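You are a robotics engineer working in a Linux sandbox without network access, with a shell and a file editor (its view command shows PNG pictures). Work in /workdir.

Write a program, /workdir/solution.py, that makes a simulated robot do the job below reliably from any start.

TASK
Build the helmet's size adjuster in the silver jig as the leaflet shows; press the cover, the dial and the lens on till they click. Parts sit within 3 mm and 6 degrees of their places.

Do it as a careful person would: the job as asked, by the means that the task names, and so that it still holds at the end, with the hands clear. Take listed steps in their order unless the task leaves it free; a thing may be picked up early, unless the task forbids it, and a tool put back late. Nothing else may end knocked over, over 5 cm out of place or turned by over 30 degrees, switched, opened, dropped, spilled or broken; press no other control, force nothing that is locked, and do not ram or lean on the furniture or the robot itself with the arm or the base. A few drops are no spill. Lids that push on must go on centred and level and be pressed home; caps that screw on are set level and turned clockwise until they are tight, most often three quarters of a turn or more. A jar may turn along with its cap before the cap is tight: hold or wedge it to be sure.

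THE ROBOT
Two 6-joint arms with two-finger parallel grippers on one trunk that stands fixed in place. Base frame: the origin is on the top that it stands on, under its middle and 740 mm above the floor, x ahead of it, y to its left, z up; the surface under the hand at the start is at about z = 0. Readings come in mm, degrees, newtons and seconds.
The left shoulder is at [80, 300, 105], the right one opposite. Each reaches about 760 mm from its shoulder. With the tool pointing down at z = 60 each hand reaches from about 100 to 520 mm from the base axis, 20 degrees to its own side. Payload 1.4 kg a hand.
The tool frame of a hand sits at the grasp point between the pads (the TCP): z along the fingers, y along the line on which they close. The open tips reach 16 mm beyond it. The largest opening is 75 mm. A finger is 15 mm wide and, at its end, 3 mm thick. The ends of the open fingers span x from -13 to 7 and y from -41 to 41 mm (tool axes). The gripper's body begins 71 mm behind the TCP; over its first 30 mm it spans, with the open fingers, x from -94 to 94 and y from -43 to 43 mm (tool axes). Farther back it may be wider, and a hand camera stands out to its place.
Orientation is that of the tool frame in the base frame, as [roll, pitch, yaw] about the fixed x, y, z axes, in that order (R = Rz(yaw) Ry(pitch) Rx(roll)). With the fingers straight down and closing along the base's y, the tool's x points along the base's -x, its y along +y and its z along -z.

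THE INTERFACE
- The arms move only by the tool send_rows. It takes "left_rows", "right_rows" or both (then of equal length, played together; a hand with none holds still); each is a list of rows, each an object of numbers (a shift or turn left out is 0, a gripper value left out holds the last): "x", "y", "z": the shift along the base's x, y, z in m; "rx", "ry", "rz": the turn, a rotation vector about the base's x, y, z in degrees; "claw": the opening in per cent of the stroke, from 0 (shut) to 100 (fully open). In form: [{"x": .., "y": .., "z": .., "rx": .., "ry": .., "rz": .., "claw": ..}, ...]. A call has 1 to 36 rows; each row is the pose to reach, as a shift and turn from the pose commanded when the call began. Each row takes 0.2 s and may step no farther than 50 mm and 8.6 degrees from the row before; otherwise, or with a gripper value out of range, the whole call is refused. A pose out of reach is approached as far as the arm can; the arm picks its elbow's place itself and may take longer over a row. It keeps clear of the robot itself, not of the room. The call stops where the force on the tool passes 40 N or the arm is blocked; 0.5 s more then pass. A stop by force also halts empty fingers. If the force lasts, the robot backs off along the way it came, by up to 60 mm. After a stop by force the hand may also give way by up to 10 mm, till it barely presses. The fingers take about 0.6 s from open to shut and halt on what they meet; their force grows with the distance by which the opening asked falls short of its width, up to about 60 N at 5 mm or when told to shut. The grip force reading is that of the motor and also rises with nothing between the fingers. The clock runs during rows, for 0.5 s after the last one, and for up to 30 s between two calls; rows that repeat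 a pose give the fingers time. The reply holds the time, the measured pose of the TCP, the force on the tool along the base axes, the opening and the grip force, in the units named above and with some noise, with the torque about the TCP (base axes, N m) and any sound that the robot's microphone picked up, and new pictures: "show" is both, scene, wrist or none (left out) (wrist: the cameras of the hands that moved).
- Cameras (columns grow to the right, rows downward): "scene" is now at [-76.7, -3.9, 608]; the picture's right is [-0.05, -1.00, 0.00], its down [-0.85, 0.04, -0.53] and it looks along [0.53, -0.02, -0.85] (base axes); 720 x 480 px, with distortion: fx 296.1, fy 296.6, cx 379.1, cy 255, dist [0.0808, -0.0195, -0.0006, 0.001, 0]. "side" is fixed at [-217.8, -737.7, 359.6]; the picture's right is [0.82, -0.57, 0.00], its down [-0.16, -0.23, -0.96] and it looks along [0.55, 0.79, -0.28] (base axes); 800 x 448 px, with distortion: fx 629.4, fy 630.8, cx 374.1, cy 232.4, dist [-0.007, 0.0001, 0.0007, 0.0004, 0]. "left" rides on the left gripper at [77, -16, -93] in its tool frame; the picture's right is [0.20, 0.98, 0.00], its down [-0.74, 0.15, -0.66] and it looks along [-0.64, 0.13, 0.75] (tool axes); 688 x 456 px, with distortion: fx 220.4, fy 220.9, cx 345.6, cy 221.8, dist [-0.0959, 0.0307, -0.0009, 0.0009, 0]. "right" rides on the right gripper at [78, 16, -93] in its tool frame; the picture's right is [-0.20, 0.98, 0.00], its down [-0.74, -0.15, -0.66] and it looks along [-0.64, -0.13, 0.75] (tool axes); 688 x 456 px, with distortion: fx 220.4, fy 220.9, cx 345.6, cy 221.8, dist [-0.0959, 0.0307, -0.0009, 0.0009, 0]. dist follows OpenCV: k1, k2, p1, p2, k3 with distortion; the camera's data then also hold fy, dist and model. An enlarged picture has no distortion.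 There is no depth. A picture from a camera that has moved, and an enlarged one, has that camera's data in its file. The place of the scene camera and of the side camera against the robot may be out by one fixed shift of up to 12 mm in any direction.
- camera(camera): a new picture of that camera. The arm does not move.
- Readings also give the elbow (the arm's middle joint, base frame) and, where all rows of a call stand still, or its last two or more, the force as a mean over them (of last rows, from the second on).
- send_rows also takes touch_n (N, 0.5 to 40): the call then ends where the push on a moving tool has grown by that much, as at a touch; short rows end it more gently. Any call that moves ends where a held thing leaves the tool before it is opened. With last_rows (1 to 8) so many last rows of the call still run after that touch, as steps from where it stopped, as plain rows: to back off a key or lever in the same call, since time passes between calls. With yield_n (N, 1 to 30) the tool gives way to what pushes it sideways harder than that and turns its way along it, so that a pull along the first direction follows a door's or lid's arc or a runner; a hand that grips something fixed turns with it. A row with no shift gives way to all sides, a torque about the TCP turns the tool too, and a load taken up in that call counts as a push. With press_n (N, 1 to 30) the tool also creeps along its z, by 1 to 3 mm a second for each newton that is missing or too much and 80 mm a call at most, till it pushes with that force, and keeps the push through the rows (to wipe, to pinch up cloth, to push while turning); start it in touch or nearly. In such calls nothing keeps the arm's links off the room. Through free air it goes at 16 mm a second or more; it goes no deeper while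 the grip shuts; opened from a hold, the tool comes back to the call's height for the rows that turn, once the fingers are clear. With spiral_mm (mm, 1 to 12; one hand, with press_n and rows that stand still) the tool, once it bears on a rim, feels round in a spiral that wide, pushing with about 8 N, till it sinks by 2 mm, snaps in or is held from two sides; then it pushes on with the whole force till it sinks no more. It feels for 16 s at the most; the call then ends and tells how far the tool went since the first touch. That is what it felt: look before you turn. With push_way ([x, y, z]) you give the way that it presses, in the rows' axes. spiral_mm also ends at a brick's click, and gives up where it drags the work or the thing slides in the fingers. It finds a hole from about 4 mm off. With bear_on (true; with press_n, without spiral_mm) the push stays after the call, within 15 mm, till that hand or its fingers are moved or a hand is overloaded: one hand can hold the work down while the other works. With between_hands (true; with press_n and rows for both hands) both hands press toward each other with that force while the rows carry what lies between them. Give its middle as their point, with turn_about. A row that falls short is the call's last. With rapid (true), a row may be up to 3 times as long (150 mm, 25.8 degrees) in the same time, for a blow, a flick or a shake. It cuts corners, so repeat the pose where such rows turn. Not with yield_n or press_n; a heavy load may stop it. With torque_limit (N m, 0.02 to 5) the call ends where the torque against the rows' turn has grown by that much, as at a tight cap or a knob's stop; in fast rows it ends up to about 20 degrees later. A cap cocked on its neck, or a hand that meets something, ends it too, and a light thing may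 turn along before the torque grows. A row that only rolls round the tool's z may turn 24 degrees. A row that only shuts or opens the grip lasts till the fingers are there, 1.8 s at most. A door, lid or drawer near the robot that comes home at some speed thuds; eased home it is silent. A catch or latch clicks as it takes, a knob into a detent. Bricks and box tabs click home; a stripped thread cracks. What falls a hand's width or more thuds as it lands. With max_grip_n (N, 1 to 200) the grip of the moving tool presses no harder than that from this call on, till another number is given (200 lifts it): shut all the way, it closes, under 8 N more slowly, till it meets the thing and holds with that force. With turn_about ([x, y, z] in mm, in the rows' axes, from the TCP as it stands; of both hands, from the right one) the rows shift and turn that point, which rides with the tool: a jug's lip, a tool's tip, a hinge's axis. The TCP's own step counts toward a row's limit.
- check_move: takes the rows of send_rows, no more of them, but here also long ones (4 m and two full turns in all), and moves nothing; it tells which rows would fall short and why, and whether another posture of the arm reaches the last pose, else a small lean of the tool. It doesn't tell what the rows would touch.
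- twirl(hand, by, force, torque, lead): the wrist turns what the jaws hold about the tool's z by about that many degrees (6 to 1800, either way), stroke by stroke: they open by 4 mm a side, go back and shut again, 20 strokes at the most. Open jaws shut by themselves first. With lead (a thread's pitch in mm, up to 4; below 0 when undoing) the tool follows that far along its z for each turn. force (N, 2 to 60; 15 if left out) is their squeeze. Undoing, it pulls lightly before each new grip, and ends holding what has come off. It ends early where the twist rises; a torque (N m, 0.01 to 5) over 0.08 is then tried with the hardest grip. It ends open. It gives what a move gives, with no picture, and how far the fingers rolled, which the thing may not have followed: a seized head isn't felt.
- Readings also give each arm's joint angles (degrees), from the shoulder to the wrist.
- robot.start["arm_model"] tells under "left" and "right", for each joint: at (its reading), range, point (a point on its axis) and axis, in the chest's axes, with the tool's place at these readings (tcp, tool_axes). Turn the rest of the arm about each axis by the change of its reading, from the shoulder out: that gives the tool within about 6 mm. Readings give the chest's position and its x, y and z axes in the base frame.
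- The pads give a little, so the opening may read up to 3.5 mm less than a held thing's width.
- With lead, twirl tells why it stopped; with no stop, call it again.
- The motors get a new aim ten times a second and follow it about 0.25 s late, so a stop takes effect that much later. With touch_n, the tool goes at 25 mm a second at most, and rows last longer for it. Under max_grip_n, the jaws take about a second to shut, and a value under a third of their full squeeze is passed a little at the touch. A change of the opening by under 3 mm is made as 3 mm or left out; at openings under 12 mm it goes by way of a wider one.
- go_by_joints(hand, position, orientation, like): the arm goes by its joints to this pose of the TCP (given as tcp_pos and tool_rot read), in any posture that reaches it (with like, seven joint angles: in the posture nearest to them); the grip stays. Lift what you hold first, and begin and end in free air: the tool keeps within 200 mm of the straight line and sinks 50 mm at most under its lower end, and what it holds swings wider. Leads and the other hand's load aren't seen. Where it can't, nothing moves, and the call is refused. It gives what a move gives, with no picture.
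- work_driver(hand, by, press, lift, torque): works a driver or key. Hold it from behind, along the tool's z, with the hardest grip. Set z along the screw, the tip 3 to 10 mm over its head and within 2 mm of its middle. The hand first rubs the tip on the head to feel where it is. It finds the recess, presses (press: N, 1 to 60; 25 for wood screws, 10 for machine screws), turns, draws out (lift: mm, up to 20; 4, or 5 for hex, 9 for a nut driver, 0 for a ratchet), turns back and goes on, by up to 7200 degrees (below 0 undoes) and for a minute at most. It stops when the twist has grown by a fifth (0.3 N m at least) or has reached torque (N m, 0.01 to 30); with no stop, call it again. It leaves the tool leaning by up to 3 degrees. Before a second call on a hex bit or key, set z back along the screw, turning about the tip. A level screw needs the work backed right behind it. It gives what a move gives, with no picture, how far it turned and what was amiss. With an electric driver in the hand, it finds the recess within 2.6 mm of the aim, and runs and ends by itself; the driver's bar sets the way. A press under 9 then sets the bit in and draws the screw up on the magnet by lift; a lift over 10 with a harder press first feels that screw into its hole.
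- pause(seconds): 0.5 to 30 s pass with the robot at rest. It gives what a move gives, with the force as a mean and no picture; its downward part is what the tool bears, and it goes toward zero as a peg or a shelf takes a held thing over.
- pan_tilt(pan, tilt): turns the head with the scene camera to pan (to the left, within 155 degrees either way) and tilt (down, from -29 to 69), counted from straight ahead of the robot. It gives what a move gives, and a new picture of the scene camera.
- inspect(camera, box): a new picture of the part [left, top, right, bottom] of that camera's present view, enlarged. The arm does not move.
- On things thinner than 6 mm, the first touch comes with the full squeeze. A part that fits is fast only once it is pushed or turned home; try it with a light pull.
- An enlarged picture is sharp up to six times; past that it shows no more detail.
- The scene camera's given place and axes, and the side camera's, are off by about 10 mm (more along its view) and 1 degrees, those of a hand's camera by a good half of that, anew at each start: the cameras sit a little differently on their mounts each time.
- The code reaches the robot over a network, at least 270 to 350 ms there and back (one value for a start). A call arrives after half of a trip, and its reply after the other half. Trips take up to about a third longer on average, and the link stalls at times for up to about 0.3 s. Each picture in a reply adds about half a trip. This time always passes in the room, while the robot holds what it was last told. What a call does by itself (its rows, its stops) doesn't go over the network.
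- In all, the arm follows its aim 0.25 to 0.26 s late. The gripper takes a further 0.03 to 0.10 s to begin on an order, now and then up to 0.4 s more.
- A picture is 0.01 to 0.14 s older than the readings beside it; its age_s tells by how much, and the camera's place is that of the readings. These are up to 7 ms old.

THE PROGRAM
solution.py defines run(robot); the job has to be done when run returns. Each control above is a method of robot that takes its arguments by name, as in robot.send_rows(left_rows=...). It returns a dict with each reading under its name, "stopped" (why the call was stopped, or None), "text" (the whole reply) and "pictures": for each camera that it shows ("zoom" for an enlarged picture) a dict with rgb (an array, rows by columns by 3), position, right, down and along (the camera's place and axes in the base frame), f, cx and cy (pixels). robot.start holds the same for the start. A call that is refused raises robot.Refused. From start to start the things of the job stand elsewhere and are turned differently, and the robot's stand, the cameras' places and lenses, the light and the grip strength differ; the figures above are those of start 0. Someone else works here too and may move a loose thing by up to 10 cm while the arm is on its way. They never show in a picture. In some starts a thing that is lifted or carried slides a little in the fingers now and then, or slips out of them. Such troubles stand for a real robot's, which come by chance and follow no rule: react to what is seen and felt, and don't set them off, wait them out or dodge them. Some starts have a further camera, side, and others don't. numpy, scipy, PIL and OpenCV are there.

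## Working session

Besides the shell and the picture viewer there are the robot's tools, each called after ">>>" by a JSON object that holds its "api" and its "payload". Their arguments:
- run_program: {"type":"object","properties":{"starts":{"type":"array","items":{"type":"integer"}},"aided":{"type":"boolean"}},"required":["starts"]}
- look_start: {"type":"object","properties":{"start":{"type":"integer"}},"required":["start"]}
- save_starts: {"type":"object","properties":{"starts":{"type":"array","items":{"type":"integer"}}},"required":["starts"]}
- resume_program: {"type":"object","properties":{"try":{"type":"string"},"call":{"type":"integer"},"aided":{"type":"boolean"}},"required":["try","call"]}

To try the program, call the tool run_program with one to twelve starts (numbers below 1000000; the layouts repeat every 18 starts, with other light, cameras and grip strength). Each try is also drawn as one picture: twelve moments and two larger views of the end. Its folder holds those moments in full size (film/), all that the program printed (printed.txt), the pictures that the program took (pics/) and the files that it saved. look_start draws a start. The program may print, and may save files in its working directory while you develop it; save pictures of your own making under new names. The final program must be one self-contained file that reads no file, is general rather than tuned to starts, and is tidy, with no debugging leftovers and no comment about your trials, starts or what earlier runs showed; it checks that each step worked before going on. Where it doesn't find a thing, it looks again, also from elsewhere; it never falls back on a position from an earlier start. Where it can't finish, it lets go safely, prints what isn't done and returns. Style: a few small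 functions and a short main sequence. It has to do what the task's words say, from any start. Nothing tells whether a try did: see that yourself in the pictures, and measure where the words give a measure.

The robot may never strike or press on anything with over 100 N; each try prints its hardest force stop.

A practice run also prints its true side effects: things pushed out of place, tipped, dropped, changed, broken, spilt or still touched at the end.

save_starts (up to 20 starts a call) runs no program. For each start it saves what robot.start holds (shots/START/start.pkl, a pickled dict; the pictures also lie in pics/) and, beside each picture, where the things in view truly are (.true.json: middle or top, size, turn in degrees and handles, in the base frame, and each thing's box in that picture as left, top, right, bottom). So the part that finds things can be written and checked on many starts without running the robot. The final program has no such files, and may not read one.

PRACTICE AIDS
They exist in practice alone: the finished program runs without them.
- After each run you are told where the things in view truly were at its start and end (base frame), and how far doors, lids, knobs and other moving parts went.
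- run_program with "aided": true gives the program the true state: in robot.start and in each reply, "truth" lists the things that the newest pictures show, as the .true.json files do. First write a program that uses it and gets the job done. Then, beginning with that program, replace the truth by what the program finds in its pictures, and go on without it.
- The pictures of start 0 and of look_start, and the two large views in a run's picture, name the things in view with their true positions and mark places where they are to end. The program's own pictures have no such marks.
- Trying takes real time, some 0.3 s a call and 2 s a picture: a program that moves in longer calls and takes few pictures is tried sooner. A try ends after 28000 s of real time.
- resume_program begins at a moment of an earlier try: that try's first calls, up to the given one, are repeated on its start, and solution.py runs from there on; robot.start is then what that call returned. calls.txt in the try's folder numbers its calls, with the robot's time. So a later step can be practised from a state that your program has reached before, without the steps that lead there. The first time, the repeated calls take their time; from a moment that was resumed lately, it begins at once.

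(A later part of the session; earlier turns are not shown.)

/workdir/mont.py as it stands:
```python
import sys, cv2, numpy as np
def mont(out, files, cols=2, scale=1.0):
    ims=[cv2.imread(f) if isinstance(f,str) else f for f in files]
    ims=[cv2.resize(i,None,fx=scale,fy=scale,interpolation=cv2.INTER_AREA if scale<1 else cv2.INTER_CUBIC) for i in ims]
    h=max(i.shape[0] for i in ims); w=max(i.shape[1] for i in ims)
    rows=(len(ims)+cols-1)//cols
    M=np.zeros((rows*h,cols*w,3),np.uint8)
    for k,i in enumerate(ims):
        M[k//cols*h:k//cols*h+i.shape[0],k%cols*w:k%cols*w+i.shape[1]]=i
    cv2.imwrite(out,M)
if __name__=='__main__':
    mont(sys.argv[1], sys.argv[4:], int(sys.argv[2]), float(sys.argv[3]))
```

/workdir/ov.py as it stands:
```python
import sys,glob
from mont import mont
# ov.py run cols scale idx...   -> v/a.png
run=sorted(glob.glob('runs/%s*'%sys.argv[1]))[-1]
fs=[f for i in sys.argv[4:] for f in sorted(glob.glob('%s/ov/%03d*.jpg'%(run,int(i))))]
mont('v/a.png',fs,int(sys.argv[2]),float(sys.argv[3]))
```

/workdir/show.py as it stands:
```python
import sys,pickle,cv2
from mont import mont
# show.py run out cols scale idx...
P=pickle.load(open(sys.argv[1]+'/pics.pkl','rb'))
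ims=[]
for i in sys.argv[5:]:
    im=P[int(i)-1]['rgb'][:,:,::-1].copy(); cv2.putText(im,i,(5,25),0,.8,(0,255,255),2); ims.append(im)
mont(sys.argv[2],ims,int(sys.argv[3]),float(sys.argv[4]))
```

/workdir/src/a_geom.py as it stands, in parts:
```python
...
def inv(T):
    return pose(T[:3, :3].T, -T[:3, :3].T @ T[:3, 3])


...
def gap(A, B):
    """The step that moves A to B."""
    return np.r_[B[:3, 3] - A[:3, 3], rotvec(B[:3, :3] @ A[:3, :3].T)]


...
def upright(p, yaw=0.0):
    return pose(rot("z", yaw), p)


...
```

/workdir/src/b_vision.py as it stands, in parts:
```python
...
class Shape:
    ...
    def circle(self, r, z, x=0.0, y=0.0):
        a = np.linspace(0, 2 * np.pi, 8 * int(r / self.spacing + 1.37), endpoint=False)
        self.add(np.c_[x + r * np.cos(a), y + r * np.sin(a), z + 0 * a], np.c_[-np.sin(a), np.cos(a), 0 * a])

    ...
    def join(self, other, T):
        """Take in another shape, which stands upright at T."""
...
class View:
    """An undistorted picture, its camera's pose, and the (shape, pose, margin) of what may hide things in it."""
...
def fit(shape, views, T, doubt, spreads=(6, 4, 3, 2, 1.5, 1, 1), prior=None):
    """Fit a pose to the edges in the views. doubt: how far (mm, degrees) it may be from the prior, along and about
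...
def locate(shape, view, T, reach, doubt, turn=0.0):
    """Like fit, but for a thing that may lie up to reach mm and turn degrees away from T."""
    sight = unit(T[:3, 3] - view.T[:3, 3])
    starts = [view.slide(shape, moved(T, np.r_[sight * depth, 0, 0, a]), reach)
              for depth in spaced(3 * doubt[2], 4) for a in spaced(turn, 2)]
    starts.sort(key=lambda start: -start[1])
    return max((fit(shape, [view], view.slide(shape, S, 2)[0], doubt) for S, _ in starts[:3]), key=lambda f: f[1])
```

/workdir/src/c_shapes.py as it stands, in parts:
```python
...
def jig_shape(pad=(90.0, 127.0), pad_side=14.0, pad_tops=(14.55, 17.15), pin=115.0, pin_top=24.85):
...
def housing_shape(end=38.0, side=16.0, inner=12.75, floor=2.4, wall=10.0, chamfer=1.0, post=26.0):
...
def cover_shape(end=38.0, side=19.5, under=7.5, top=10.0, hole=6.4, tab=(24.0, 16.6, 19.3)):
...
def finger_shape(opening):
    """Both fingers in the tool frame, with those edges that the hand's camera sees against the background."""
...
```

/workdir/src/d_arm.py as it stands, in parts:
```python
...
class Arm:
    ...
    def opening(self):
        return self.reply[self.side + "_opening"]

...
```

```bash
cd /workdir; sed -e "s/, 'stops so far[^']*'//; s/'stops so far[^']*'//" runs/007_start12/printed.txt | head -n 105 | cut -c1-210
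```

```text
== housing left 0
housing first [ 1.02  1.47  0.18 -0.01 -0.78 -0.02] 0.6
 second [-0.31 -1.13  0.03 -0.14 -0.23 -0.06] 0.61
 shut False tip [451.44  61.92   5.83] F [-0.5, 0.1, 0.0] open 30.9 []
 held [-1.23  0.22 -0.39  0.85 -0.05 -0.01] vs plan [-1.2   0.06  1.83  0.94  0.01 -0.11] 0.63
 at 25 jig [-0.29 -1.44  1.2   0.06  0.44 -0.07] 0.84 held [-0.15  0.12  0.28 -0.61 -0.18  0.09] 0.6
 at 9 jig [ 0.06  0.79 -0.04  0.12  0.25  0.1 ] 0.87 held [-0.04  0.03  0.05 -0.08 -0.02 -0.  ] 0.59
 ready off [ 0.12 -0.19  8.47 -0.17 -0.75  0.24] F [-0.4, -0.7, -0.7] open 30.9 []
 down 3 off [-0.45  0.1   4.8  -0.16 -0.05  0.24] F [0.1, 0.2, 1.2] open 30.9 []
 down -1 off [ 0.78 -0.43  2.29 -0.27 -0.15 -0.16] F [0.5, -0.5, 0.5] open 30.9 []
 press off [ 0.52 -0.23 -0.21 -0.27 -0.25 -0.16] F [1.6, -3.1, 6.3] open 30.9 []
 open off [ 0.08  0.05  0.79 -0.06 -0.15 -0.16] F [-0.6, -0.1, -0.1] open 41.9 []
result [-0.03  0.67  0.78  0.24 -0.32 -0.22] 0.89 0.65
== bandL left -16
bandL first [-6.25  1.51 -4.44 -0.27  0.21 -0.2 ] 0.67
 second [ 0.44 -0.08 -1.83  1.46  0.17 -0.14] 0.68
 shut True tip [291.48 311.18   0.52] F [1.1, 1.2, 5.7] open 13.0 []
 held [ 0.49 -0.24 -0.44 -0.82  0.72 -0.8 ] vs plan [ 0.16 -0.09 -0.03 -1.13  0.79 -0.8 ] 0.72
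 at 28 jig [-0.61  0.28 -3.91 -0.36 -0.17  0.08] 0.65 held [-0.03  0.16  0.13 -1.24  0.09 -0.03] 0.79
 at 13 jig [-0.39 -0.21  0.45  0.02 -0.38 -0.07] 0.6 held [-0.04  0.06  0.05 -0.6  -0.06 -0.1 ] 0.79
 ready off [-0.18 -0.21 13.75 -0.02  0.74 -0.1 ] F [0.8, -0.4, -0.8] open 12.9 []
 down 7 off [-1.18  0.08  9.15 -0.03  0.45 -0.13] F [1.1, 0.2, 0.4] open 12.9 []
 down 1 off [ 0.28 -0.58  3.1  -0.26 -0.41  0.3 ] F [0.2, -0.6, 1.1] open 12.9 []
 down -1 off [ 0.25 -0.16  0.88 -0.16 -0.13 -0.08] F [-0.8, 0.3, 1.9] open 12.9 []
 press off [ 0.25 -0.35  0.48 -0.16 -0.13 -0.08] F [-1.7, -0.3, 6.3] open 12.9 []
 open off [ 0.3  -0.45  0.98 -0.16 -0.22 -0.05] F [-0.2, 0.5, -0.2] open 23.8 []
result [-0.54  0.68  0.22  0.23  1.36 -0.16] 0.56 0.79
== bandR right 0
bandR first [-0.47  4.17 -2.29  0.83  1.3  -0.19] 0.67
 second [-0.3  -0.3   0.17  0.06  0.17 -0.04] 0.67
 shut True tip [240.21 -41.89   2.02] F [-0.3, 0.1, 2.1] open 22.6 []
 held [ 1.32  0.14 -1.8   2.69  0.89  0.21] vs plan [ 0.99 -0.34 -1.71  2.72  1.07  0.3 ] 0.66
 at 26 jig [-0.36  0.08 -0.22  0.18 -0.49  0.1 ] 0.65 held [ 0.36  0.23 -0.33 -0.17  0.17 -0.1 ] 0.73
 at 10.5 jig [-0.32  0.82  0.38 -0.21 -0.09 -0.1 ] 0.67 held [ 0.    0.01 -0.11 -0.08  0.09 -0.02] 0.76
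 ready off [-0.41 -0.18 10.68 -0.05  0.7   0.31] F [-0.6, -0.5, -0.2] open 22.6 []
 down 4 off [-1.07  0.22  4.22 -0.14  0.29 -0.09] F [0.9, 0.5, -0.1] open 22.6 []
 down -1 off [ 0.31  0.86  0.05  0.4  -0.27 -0.12] F [1.3, 1.1, 0.9] open 22.6 []
 press off [ 0.63  0.4  -0.52  0.22 -0.59 -0.22] F [3.5, 3.7, 6.3] open 22.6 []
 open off [-0.13  0.18 -2.52  0.11 -0.4  -0.21] F [0.9, -0.4, 1.6] open 23.8 []
result [ 1.74 -1.22  1.87  1.1   2.13 -0.06] 0.5 0.48
== pinion right 0
pinion first [-3.25  0.41 -0.64  0.16  0.88 -1.74] 0.73
 second [-0.4  -0.05  0.3   0.02  0.6  -0.03] 0.73
 shut True tip [ 226.71 -239.56    8.85] F [-0.4, -0.3, 0.2] open 10.2 []
 held [ 0.97 -0.03 -1.11  0.36  0.92 -0.  ] vs plan [ 0.48  0.24 -1.64  0.1   0.69 -0.06] 0.74
 at 38 jig [-0.05 -1.19  0.53  0.38 -0.62  0.13] 0.51 held [ 0.09  0.08 -0.07 -0.41  0.04  0.  ] 0.77
 at 26 jig [ 0.75 -0.21  0.14  0.24  0.29 -0.05] 0.5 held [ 0.08 -0.04 -0.08  0.16  0.07 -0.  ] 0.79
 ready off [-0.27 -0.24 25.59 -0.16  0.19 -0.12] F [0.3, 0.2, 0.3] open 10.2 []
 down 20 off [ 0.64  0.22 23.18  0.   -0.05 -0.11] F [0.1, 1.2, 0.7] open 10.2 []
 down 14 off [ 0.14  0.92 14.37  0.23 -0.03 -0.12] F [-0.4, -0.1, 0.9] open 10.2 []
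 down 8 off [-0.19  1.28  8.37  0.34 -0.19  0.08] F [1.4, 2.6, 1.1] open 10.2 []
 down 2 off [-0.05  0.6   1.89  0.13  0.15  0.28] F [0.3, 0.9, 0.4] open 10.2 []
 down -1 off [ 0.06  0.77  1.48  0.29 -0.1   0.18] F [2.7, 2.6, 3.4] open 10.2 []
 press off [ 0.3   0.55  0.77  0.49 -0.21  0.18] F [0.1, 1.5, 5.7] open 10.2 []
 open off [ 2.87  0.85 -0.25  0.58 -0.87  0.2 ] F [0.1, 0.0, 4.5] open 22.1 []
result [-0.84  1.07  1.28  0.19  1.26  0.06] 0.49 0.75
== cover left 32
cover first [ 1.04  6.02  1.89  1.24 -0.2   0.29] 0.9
 second [-0.18 -0.4   0.24 -0.02  0.35  0.15] 0.78
 shut False tip [592.57 263.79  12.77] F [-0.4, 0.0, 0.8] open 37.6 []
 held [ 1.47 -1.83 -1.33  0.2   0.15  0.14] vs plan [ 4.19  0.31  1.92 -0.19  0.49  0.51] 0.77
 at 32 jig [ 1.18  5.33  3.32  0.88 -1.2   0.73] 0.46 held [ 0.18 -0.06 -0.11  0.02  0.09 -0.05] 0.84
 at 18 jig [ 1.09 -8.74 -0.1  -0.75 -1.16 -0.43] 0.41 held [ 0.08 -0.04 -0.09  0.05  0.06 -0.04] 0.84
 ready off [-0.28  0.16 17.44 -0.05  0.14  0.01] F [1.1, 0.2, 0.3] open 37.6 []
 down 12 off [-0.1  -0.37 15.02 -0.16 -0.02 -0.08] F [1.6, -1.3, 0.8] open 37.6 []
 down 6 off [-0.3   0.32  8.08 -0.36 -0.27  0.08] F [-0.4, -0.5, 0.4] open 37.6 []
 down 0 off [ 0.12 -0.42  2.34 -0.05 -0.28  0.06] F [-0.9, 0.7, 1.9] open 37.6 []
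 press off [ 0.49 -1.28  1.84 -0.24 -0.36  0.12] F [0.9, 1.3, 7.0] open 37.6 []
 press 15 off [ 0.74 -1.74  0.54 -0.84 -0.17  0.24] F [-0.3, 4.0, 12.2] open 37.6 []
 press 25 off [ 0.45 -1.45 -1.43 -1.94 -0.13  0.48] F [-2.6, 10.0, 22.0] open 37.6 ['heard: snap']
 press 30 off [-0.16 -1.47 -6.34 -2.63 -0.03  0.75] F [-4.6, 12.0, 28.2] open 37.6 []
 open off [ 0.98 -2.67 -8.75 -3.14  0.97  0.73] F [0.7, 1.3, 0.7] open 48.8 [, 'stopped in row 1 (left hand): the force on the tool passed its limit at 40 N (the readings are from after the stop); the commanded
result [ 0.53 -2.45 -0.32 -0.44  0.11  0.26] 0.57 0.9
== ring right 0
ring first [-3.24 -3.12 -0.76 -0.49  2.15 -4.  ] 0.74
 second [ 0.01  0.08  0.24  0.03 -0.03 -0.  ] 0.79
 shut True tip [ 401.48 -272.4    14.57] F [-0.8, -0.1, 1.1] open 22.5 []
 held [ 0.07  0.71 -0.85 -0.13 -0.09 -0.  ] vs plan [ 0.13  0.17 -0.77  0.04 -0.03  0.21] 0.77
 at 28 jig [-1.14  0.89 -0.41  0.09  0.81 -0.14] 0.64 held [-0.05  0.    0.08 -0.2  -0.21 -0.  ] 0.77
 at 15.5 jig [ 0.33 -0.24  0.75  0.77  0.82 -0.04] 0.64 held [-0.04 -0.    0.03 -0.12 -0.11 -0.  ] 0.75
 ready off [-0.14 -0.22 15.89 -0.05 -0.07 -0.26] F [-0.2, -0.4, 0.6] open 22.5 []
 down 10 off [-0.06 -0.09 13.1  -0.05 -0.05  0.14] F [0.1, -0.3, 1.1] open 22.5 []
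 down 4 off [-0.23  1.05 12.24  1.   -0.15  0.19] F [0.4, 0.5, 5.5] open 22.5 []
 press off [-0.19  1.19  1.24  0.8   0.32  0.21] F [0.5, 1.6, 5.9] open 22.5 []
 open off [ 0.24  1.58  0.34  1.09 -0.09  0.29] F [0.8, 0.6, 3.1] open 33.4 []
result [-0.13 -0.8   0.28 -1.06  1.24 -0.04] 0.61 0.64
== spacer right 0
spacer first [-3.76 -3.74 -0.93 -1.43  0.6  -2.59] 0.76
 second [-0.   -0.51 -0.31 -0.42  0.06  0.03] 0.78
 shut True tip [ 401.11 -333.43   13.21] F [1.4, 0.0, 0.5] open 17.7 []
 held [ 0.62 -0.09 -0.61  0.52  0.75  0.01] vs plan [ 0.39 -0.06 -1.07  0.8   0.22 -0.32] 0.66
 at 21 jig [-0.15  0.59 -0.63 -0.6  -0.35  0.06] 0.56 held [ 0.04  0.02  0.06 -0.1   0.09  0.  ] 0.72
 at 8.5 jig [-0.5   0.53  0.15  0.17  0.45  0.02] 0.57 held [ 0.13  0.04 -0.18 -0.04  0.2   0.  ] 0.74
 ready off [ 0.04  0.16  8.26 -0.01  0.23  0.1 ] F [-0.2, -0.3, 0.3] open 17.7 []
 down 2 off [-0.53 -0.01  2.76  0.04  0.15  0.1 ] F [0.4, -0.2, 0.1] open 17.7 []
 down -1 off [ 0.21  0.08  2.16  0.1   0.06 -0.3 ] F [0.9, 0.9, 3.7] open 17.7 []
 press off [ 0.01  0.19  1.77  0.46 -0.3  -0.31] F [0.1, 1.0, 5.6] open 17.7 []
 open off [ 2.26  2.92  1.99  0.97 -1.05 -0.22] F [1.0, -0.1, 5.7] open 28.6 []
result [-0.15 -0.24  1.    0.19  1.3   0.01] 0.7 0.64
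== dial right 0
dial first [-5.66 -3.58  0.71 -1.55  0.72  4.1 ] 0.69
 second [-0.29 -0.69 -0.21 -0.27  0.02  0.  ] 0.69
 shut True tip [ 296.84 -333.48    7.53] F [0.0, 1.0, 0.3] open 34.4 []
 held [ 0.11 -0.15  0.09  0.04  0.1   0.  ] vs plan [0.54 0.09 0.02 0.13 0.24 0.41] 0.71
 at 28 jig [ 0.28 -0.78  0.01 -0.5  -2.14  0.32] 0.68 held [ 0.2  -0.04 -0.09  0.08  0.25 -0.  ] 0.77
```

View /workdir/runs/007_start12/film.png

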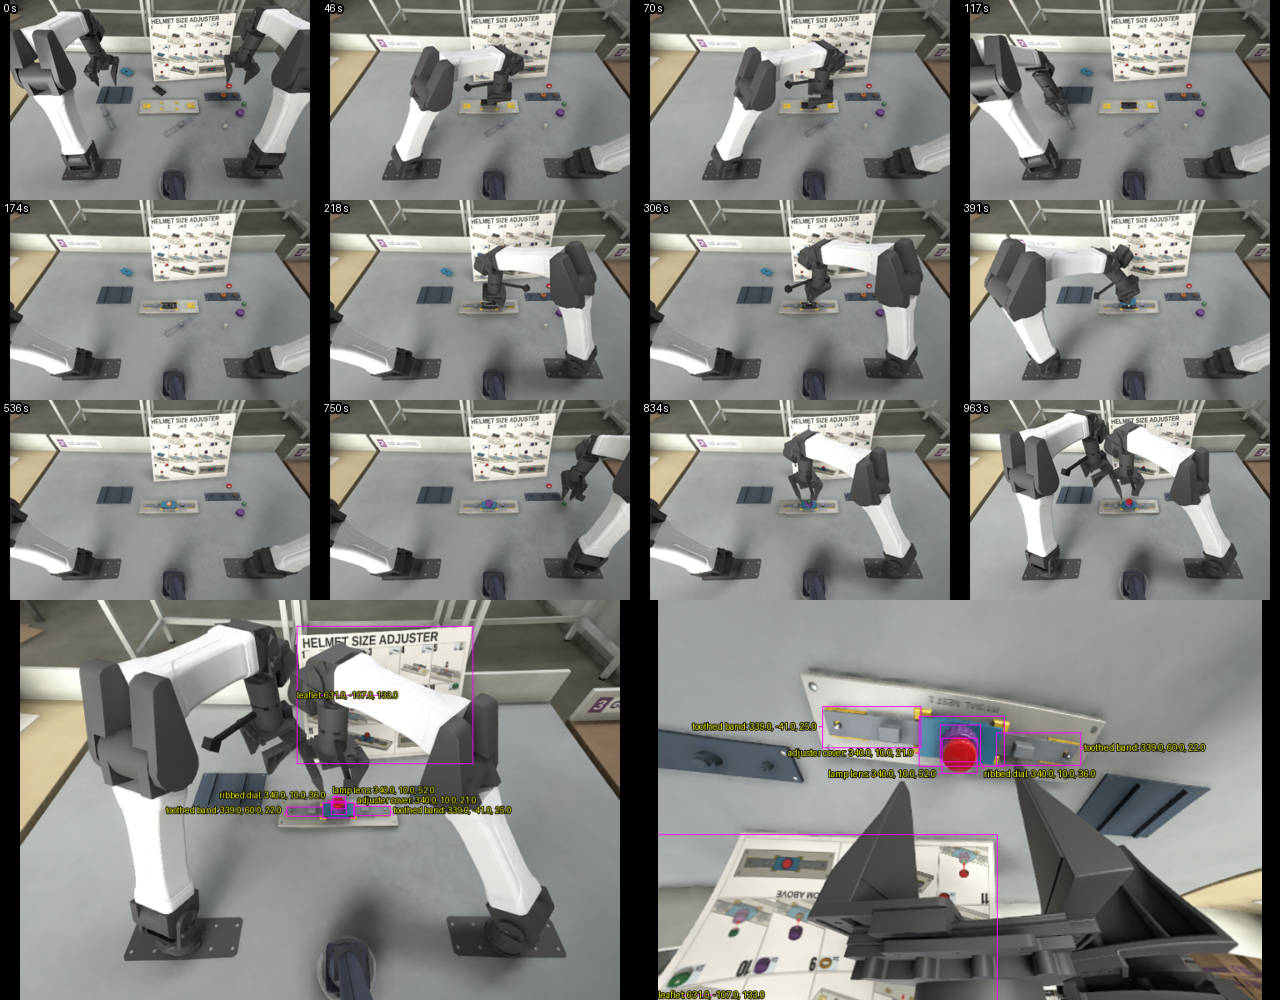

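```bash
cd /workdir && sed -e "s/, 'stops so far[^']*'//; s/'stops so far[^']*'//" runs/007_start12/printed.txt | sed -n 106,124p | cut -c1-250; grep -n "40 N (the" runs/007_start12/printed.txt | cut -c1-600 | tail -1; python3 - <<'EOF'
import pickle
P=pickle.load(open('/workdir/runs/007_start12/pics.pkl','rb'))
print([(i+1,p['tag']) for i,p in enumerate(P) if 'done' in p['tag']], len(P))
EOF
python3 ov.py 007 3 0.75 16 18 19 30 34 35 49 50 60 61 62 63
```

```text
 at 15 jig [ 0.79 -0.36  0.27  0.07 -0.5  -0.04] 0.7 held [ 0.03  0.04 -0.05 -0.06  0.    0.  ] 0.78
 ready off [-0.26 -0.05 15.33 -0.02  0.9  -0.03] F [-0.2, -0.1, -0.6] open 34.4 []
 down 9 off [ 1.22  0.6   9.25  0.21  0.21 -0.11] F [0.2, 2.6, 0.8] open 34.4 []
 down 3 off [ 0.64  0.44  4.01  0.06 -0.13 -0.09] F [2.9, 2.0, 1.3] open 34.4 []
 down -1 off [ 0.85  0.66  3.08  0.37 -0.4  -0.08] F [1.5, 0.9, 3.2] open 34.4 []
 press off [ 1.49  0.63  2.07  0.57 -0.51 -0.08] F [2.4, 2.4, 8.2] open 34.4 []
 press 15 off [ 0.22  1.58  0.59  1.57 -1.28  0.02] F [0.6, 0.8, 10.8] open 34.4 ['heard: snap']
 press 25 off [ 0.08  2.02 -0.64  2.6  -1.67  0.19] F [-0.7, -2.5, 20.7] open 34.4 []
 press 30 off [-0.5   2.37 -2.13  3.18 -1.64  0.06] F [-1.6, -5.5, 28.5] open 34.4 []
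 open off [-2.78  1.04 -5.05  2.7  -0.75  0.14] F [2.9, 0.8, 4.1] open 45.4 [, 'stopped in row 1 (right hand): the force on the tool passed its limit at 40 N (the readings are from after the stop); the commanded pose is now the me']
result [-0.25  1.05  2.79  0.33  0.79 -0.02] 0.63 0.71
== board right 0
board first [-4.57 -2.37  1.97  0.46  2.81 -7.48] 0.62
 second [-1.26 -1.17 -1.13  0.35  0.25 -0.1 ] 0.64
 shut True tip [ 350.52 -369.02    4.83] F [1.2, -0.5, 2.6] open 19.2 []
 held [ 1.14  0.03 -1.93 -0.53  1.84 -0.  ] vs plan [ 1.32  0.61 -1.63 -0.63  1.9   0.02] 0.61
 at 20 jig [-0.01 -0.93 -0.36  0.23  1.82 -0.28] 0.57 held [ 0.15 -0.07 -0.05  0.35  0.53 -0.02] 0.71
 at 6 jig [-0.58  0.92 -0.94 -0.06  0.35  0.09] 0.6 held [-0.25 -0.04  0.2  -0.43 -1.36  0.03] 0.7
 ready off [ 0.83  0.5   6.95  1.02 -0.75 -0.09] F [-0.4, -0.8, 12.1] open 19.2 []
115: open off [-2.78  1.04 -5.05  2.7  -0.75  0.14] F [2.9, 0.8, 4.1] open 45.4 ['stops so far: 2, the hardest at 40 N', 'stopped in row 1 (right hand): the force on the tool passed its limit at 40 N (the readings are from after the stop); the commanded pose is now the me']
[(6, 'housing done'), (20, 'bandL done'), (34, 'bandR done'), (48, 'pinion done'), (62, 'cover done'), (76, 'ring done'), (90, 'spacer done'), (104, 'dial done'), (118, 'board done'), (132, 'lens done')] 140
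```

View /workdir/v/a.png

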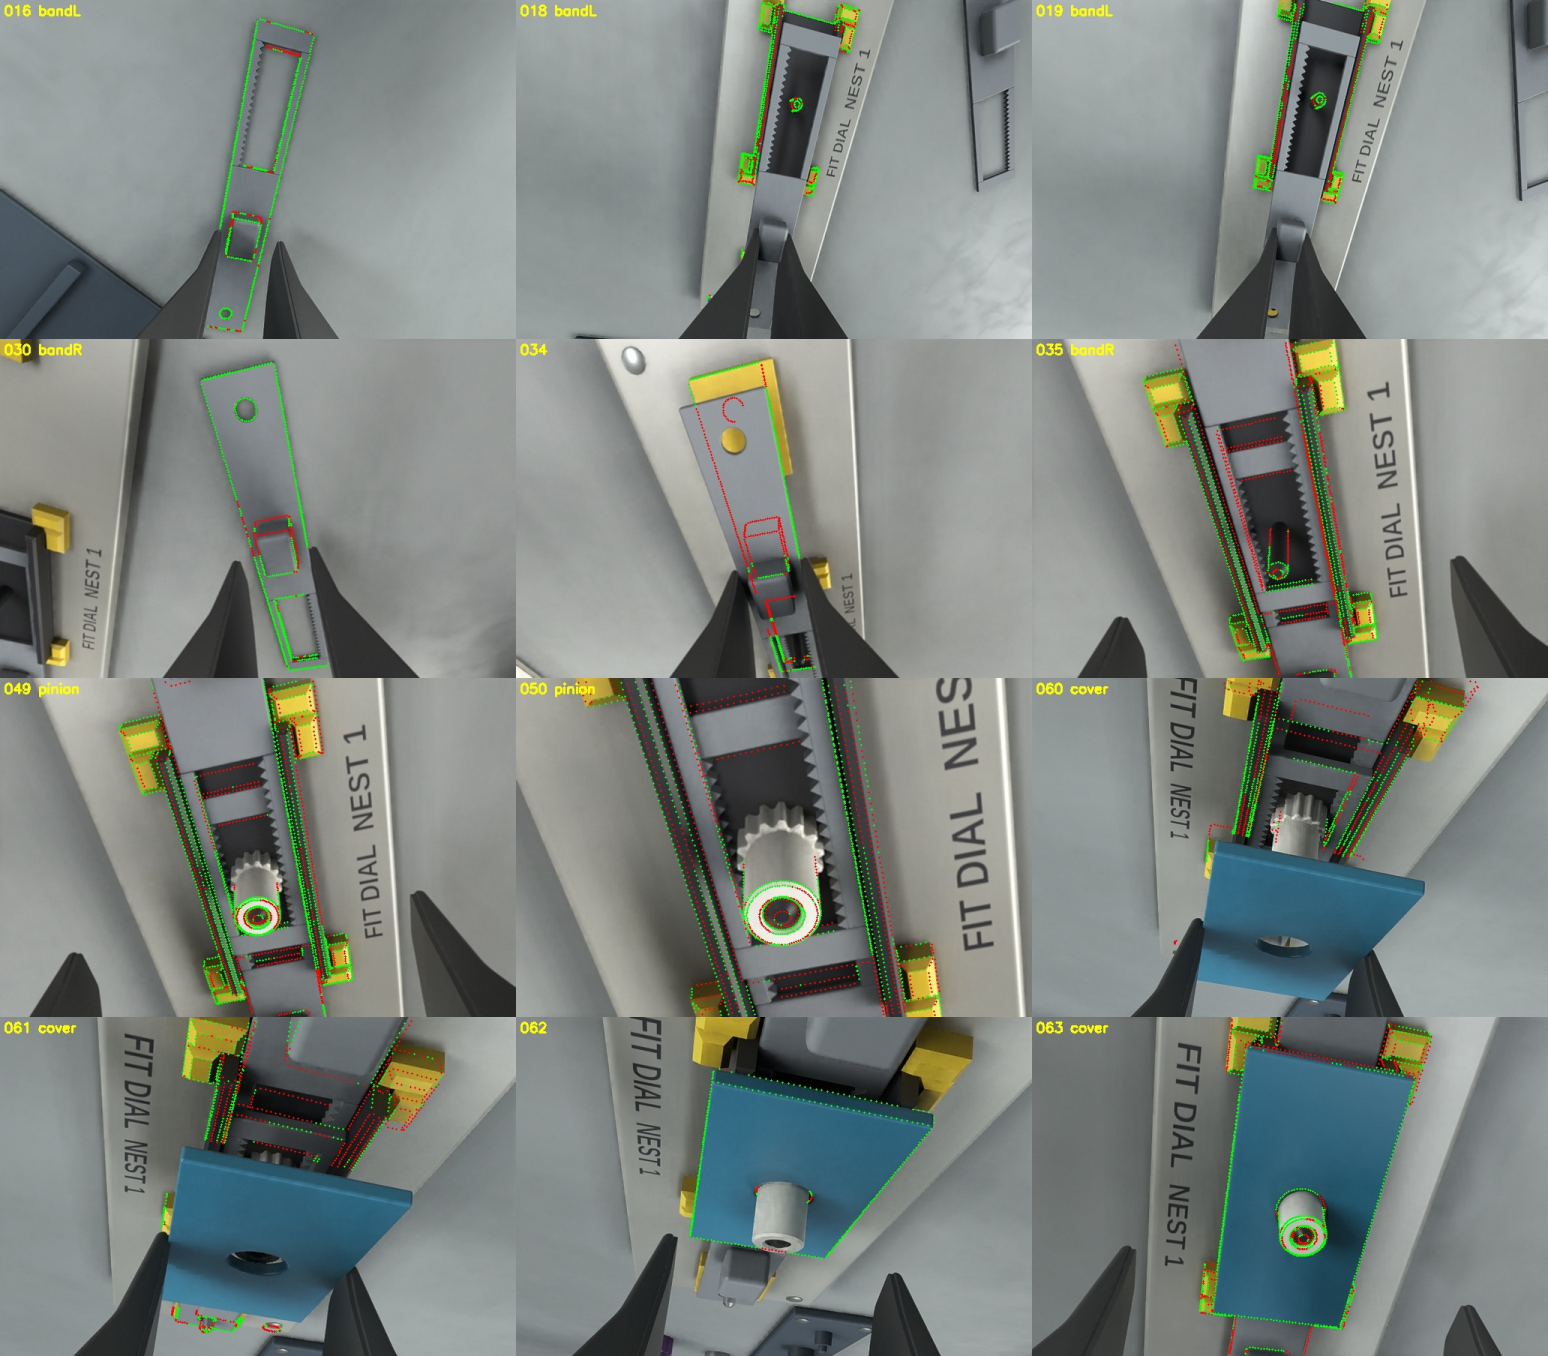

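```bash
cd /workdir
python3 show.py runs/007_start12 v/a.png 3 0.8 23 27 52 66 80 94 108 122 136
```

```text
(no output)
```

View /workdir/v/a.png

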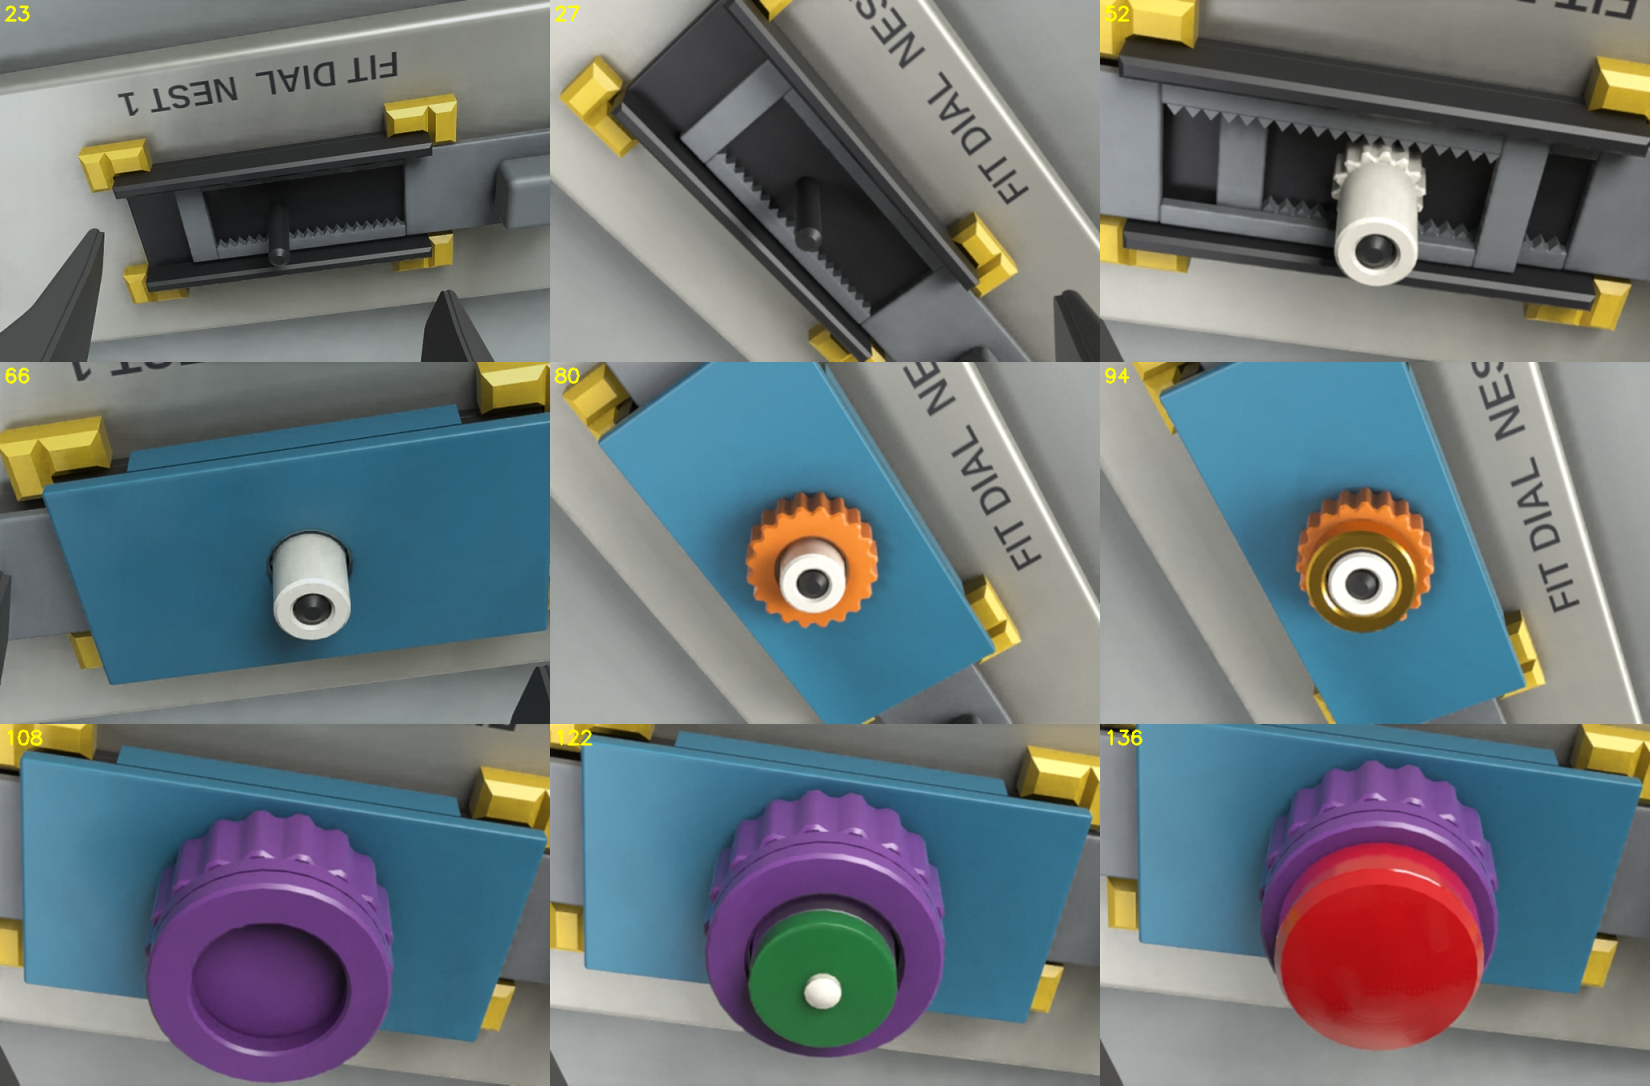

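```bash
cd /workdir && cat >> devv.py <<'EOF'
def load(run):
    return pickle.load(open(sorted(glob.glob('/workdir/runs/%s*'%run))[-1]+'/pics.pkl','rb'))
def view_of(p):
    v=View(p,p['T'])
    if 'tool' in p: v.screens=[(finger_shape(p['opening']),p['tool'],.7)]
    return v
def rectify(v, T, xr, yr, s, z=0, gain=1):
    K = np.array([[v.f,0,v.centre[0]],[0,v.f,v.centre[1]],[0,0,1]])
    M = (inv(v.T) @ T)[:3]
    A = np.array([[1/s,0,xr[0]],[0,-1/s,yr[1]],[0,0,z],[0,0,1]])
    im = cv2.warpPerspective(np.clip(v.rgb[:,:,::-1]*float(gain),0,255).astype(np.uint8), K@M@A, (int((xr[1]-xr[0])*s), int((yr[1]-yr[0])*s)), flags=cv2.INTER_CUBIC|cv2.WARP_INVERSE_MAP)
    for x in range(int(xr[0]//10*10), int(xr[1])+1, 10):
        u=int((x-xr[0])*s); cv2.putText(im,str(x),(u-8,12),0,.35,(0,255,255),1)
        for y in range(int(yr[0]//10*10), int(yr[1])+1, 10):
            cv2.circle(im,(u,int((yr[1]-y)*s)),1,(0,0,255),-1)
    for y in range(int(yr[0]//10*10), int(yr[1])+1, 10):
        cv2.putText(im,str(y),(2,int((yr[1]-y)*s)+4),0,.35,(0,255,255),1)
    return im
EOF
python3 - <<'EOF'
exec(open('/workdir/devv.py').read())
P=load('007'); ims=[]
base=jig_shape().join(housing_shape(),upright((0,0,12)))
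for i,z in ((21,17.1),(23,17.1),(37,19.7)):
    v=view_of(P[i-1]); J,sh=fit(base,[v],P[i-1]['J'],(3,3,3,1,1,1)); print(sh,gap(P[i-1]['J'],J))
    ims.append(rectify(v,J,(-80,80),(-25,25),10,z,1.4))
mont('v/a.png',ims,1)
EOF
```

```text
0.5927875638008118 [ 0.12 -0.19 -0.3  -0.18 -0.09 -0.05]
0.647059977054596 [ 0.07 -0.03 -0.08 -0.05 -0.05 -0.03]
0.5623432993888855 [ 0.08  0.05 -0.21  0.01  0.03 -0.01]
```

View /workdir/v/a.png

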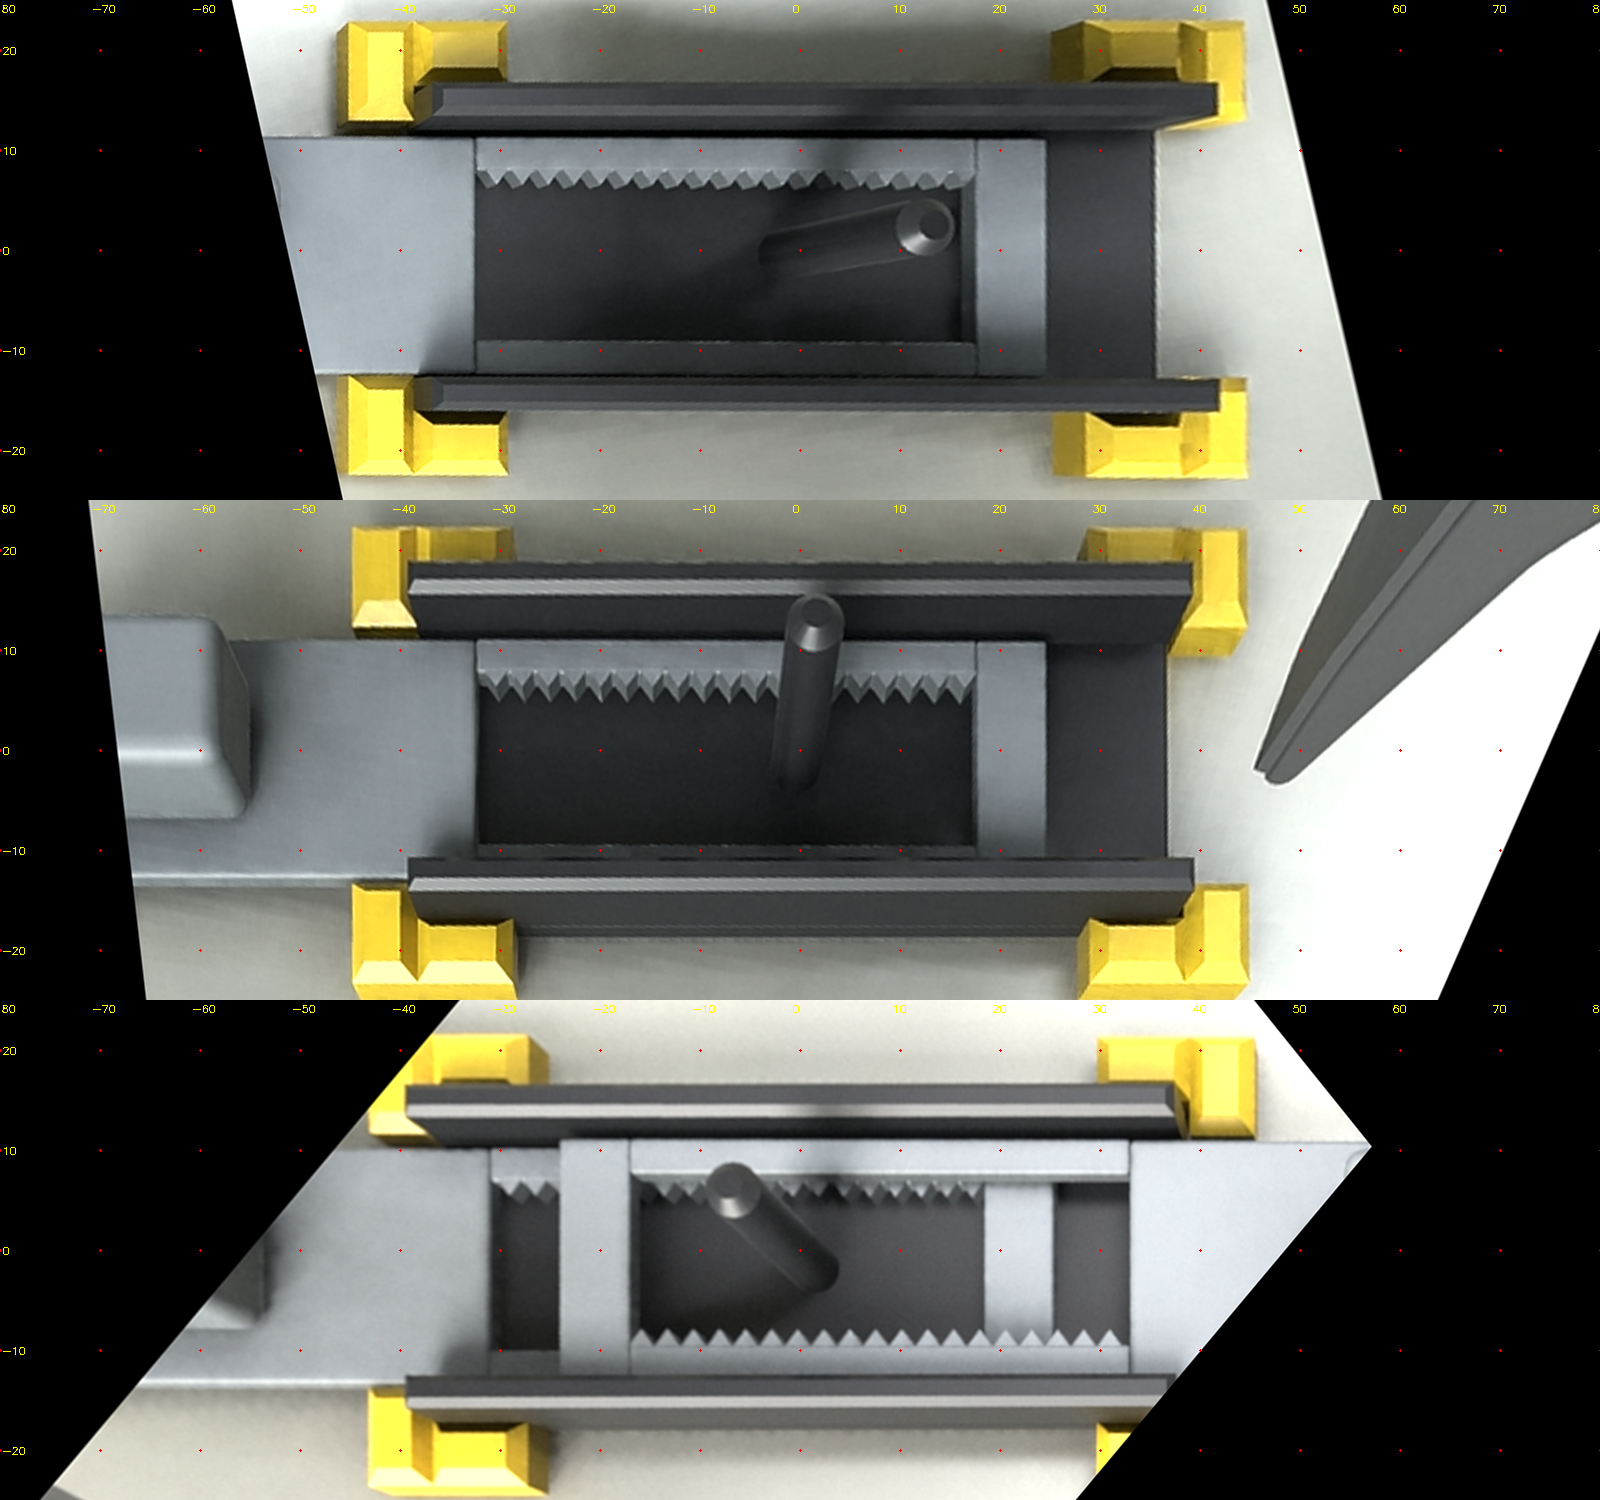

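```bash
cd /workdir && python3 - <<'EOF'
exec(open('/workdir/devv.py').read())
P=load('007'); ims=[]
base=jig_shape().join(housing_shape(),upright((0,0,12))).join(cover_shape(),upright((0,0,16)))
for i,z in ((80,33),(94,38),(122,50.5)):
    v=view_of(P[i-1]); w=view_of(P[i-2]); J,sh=locate(base,w,P[i-1]['J'],3,(3,3,1,1,1,1)); print(sh,gap(P[i-1]['J'],J))
    ims.append(rectify(v,J,(-17,17),(-17,17),16,z,1.2))
for i in (100,114,128): ims.append(cv2.resize(P[i-1]['rgb'][:,120:572,::-1],(544,544),interpolation=cv2.INTER_CUBIC))
mont('v/a.png',ims,3)
EOF
```

```text
0.5062615871429443 [-0.38  0.31 -1.23  0.46  0.97 -0.04]
0.4454490840435028 [ 0.25  1.05 -2.62  0.23  0.48  0.17]
0.5099650025367737 [ 1.33 -0.85 -3.47 -0.77 -0.67 -0.44]
```

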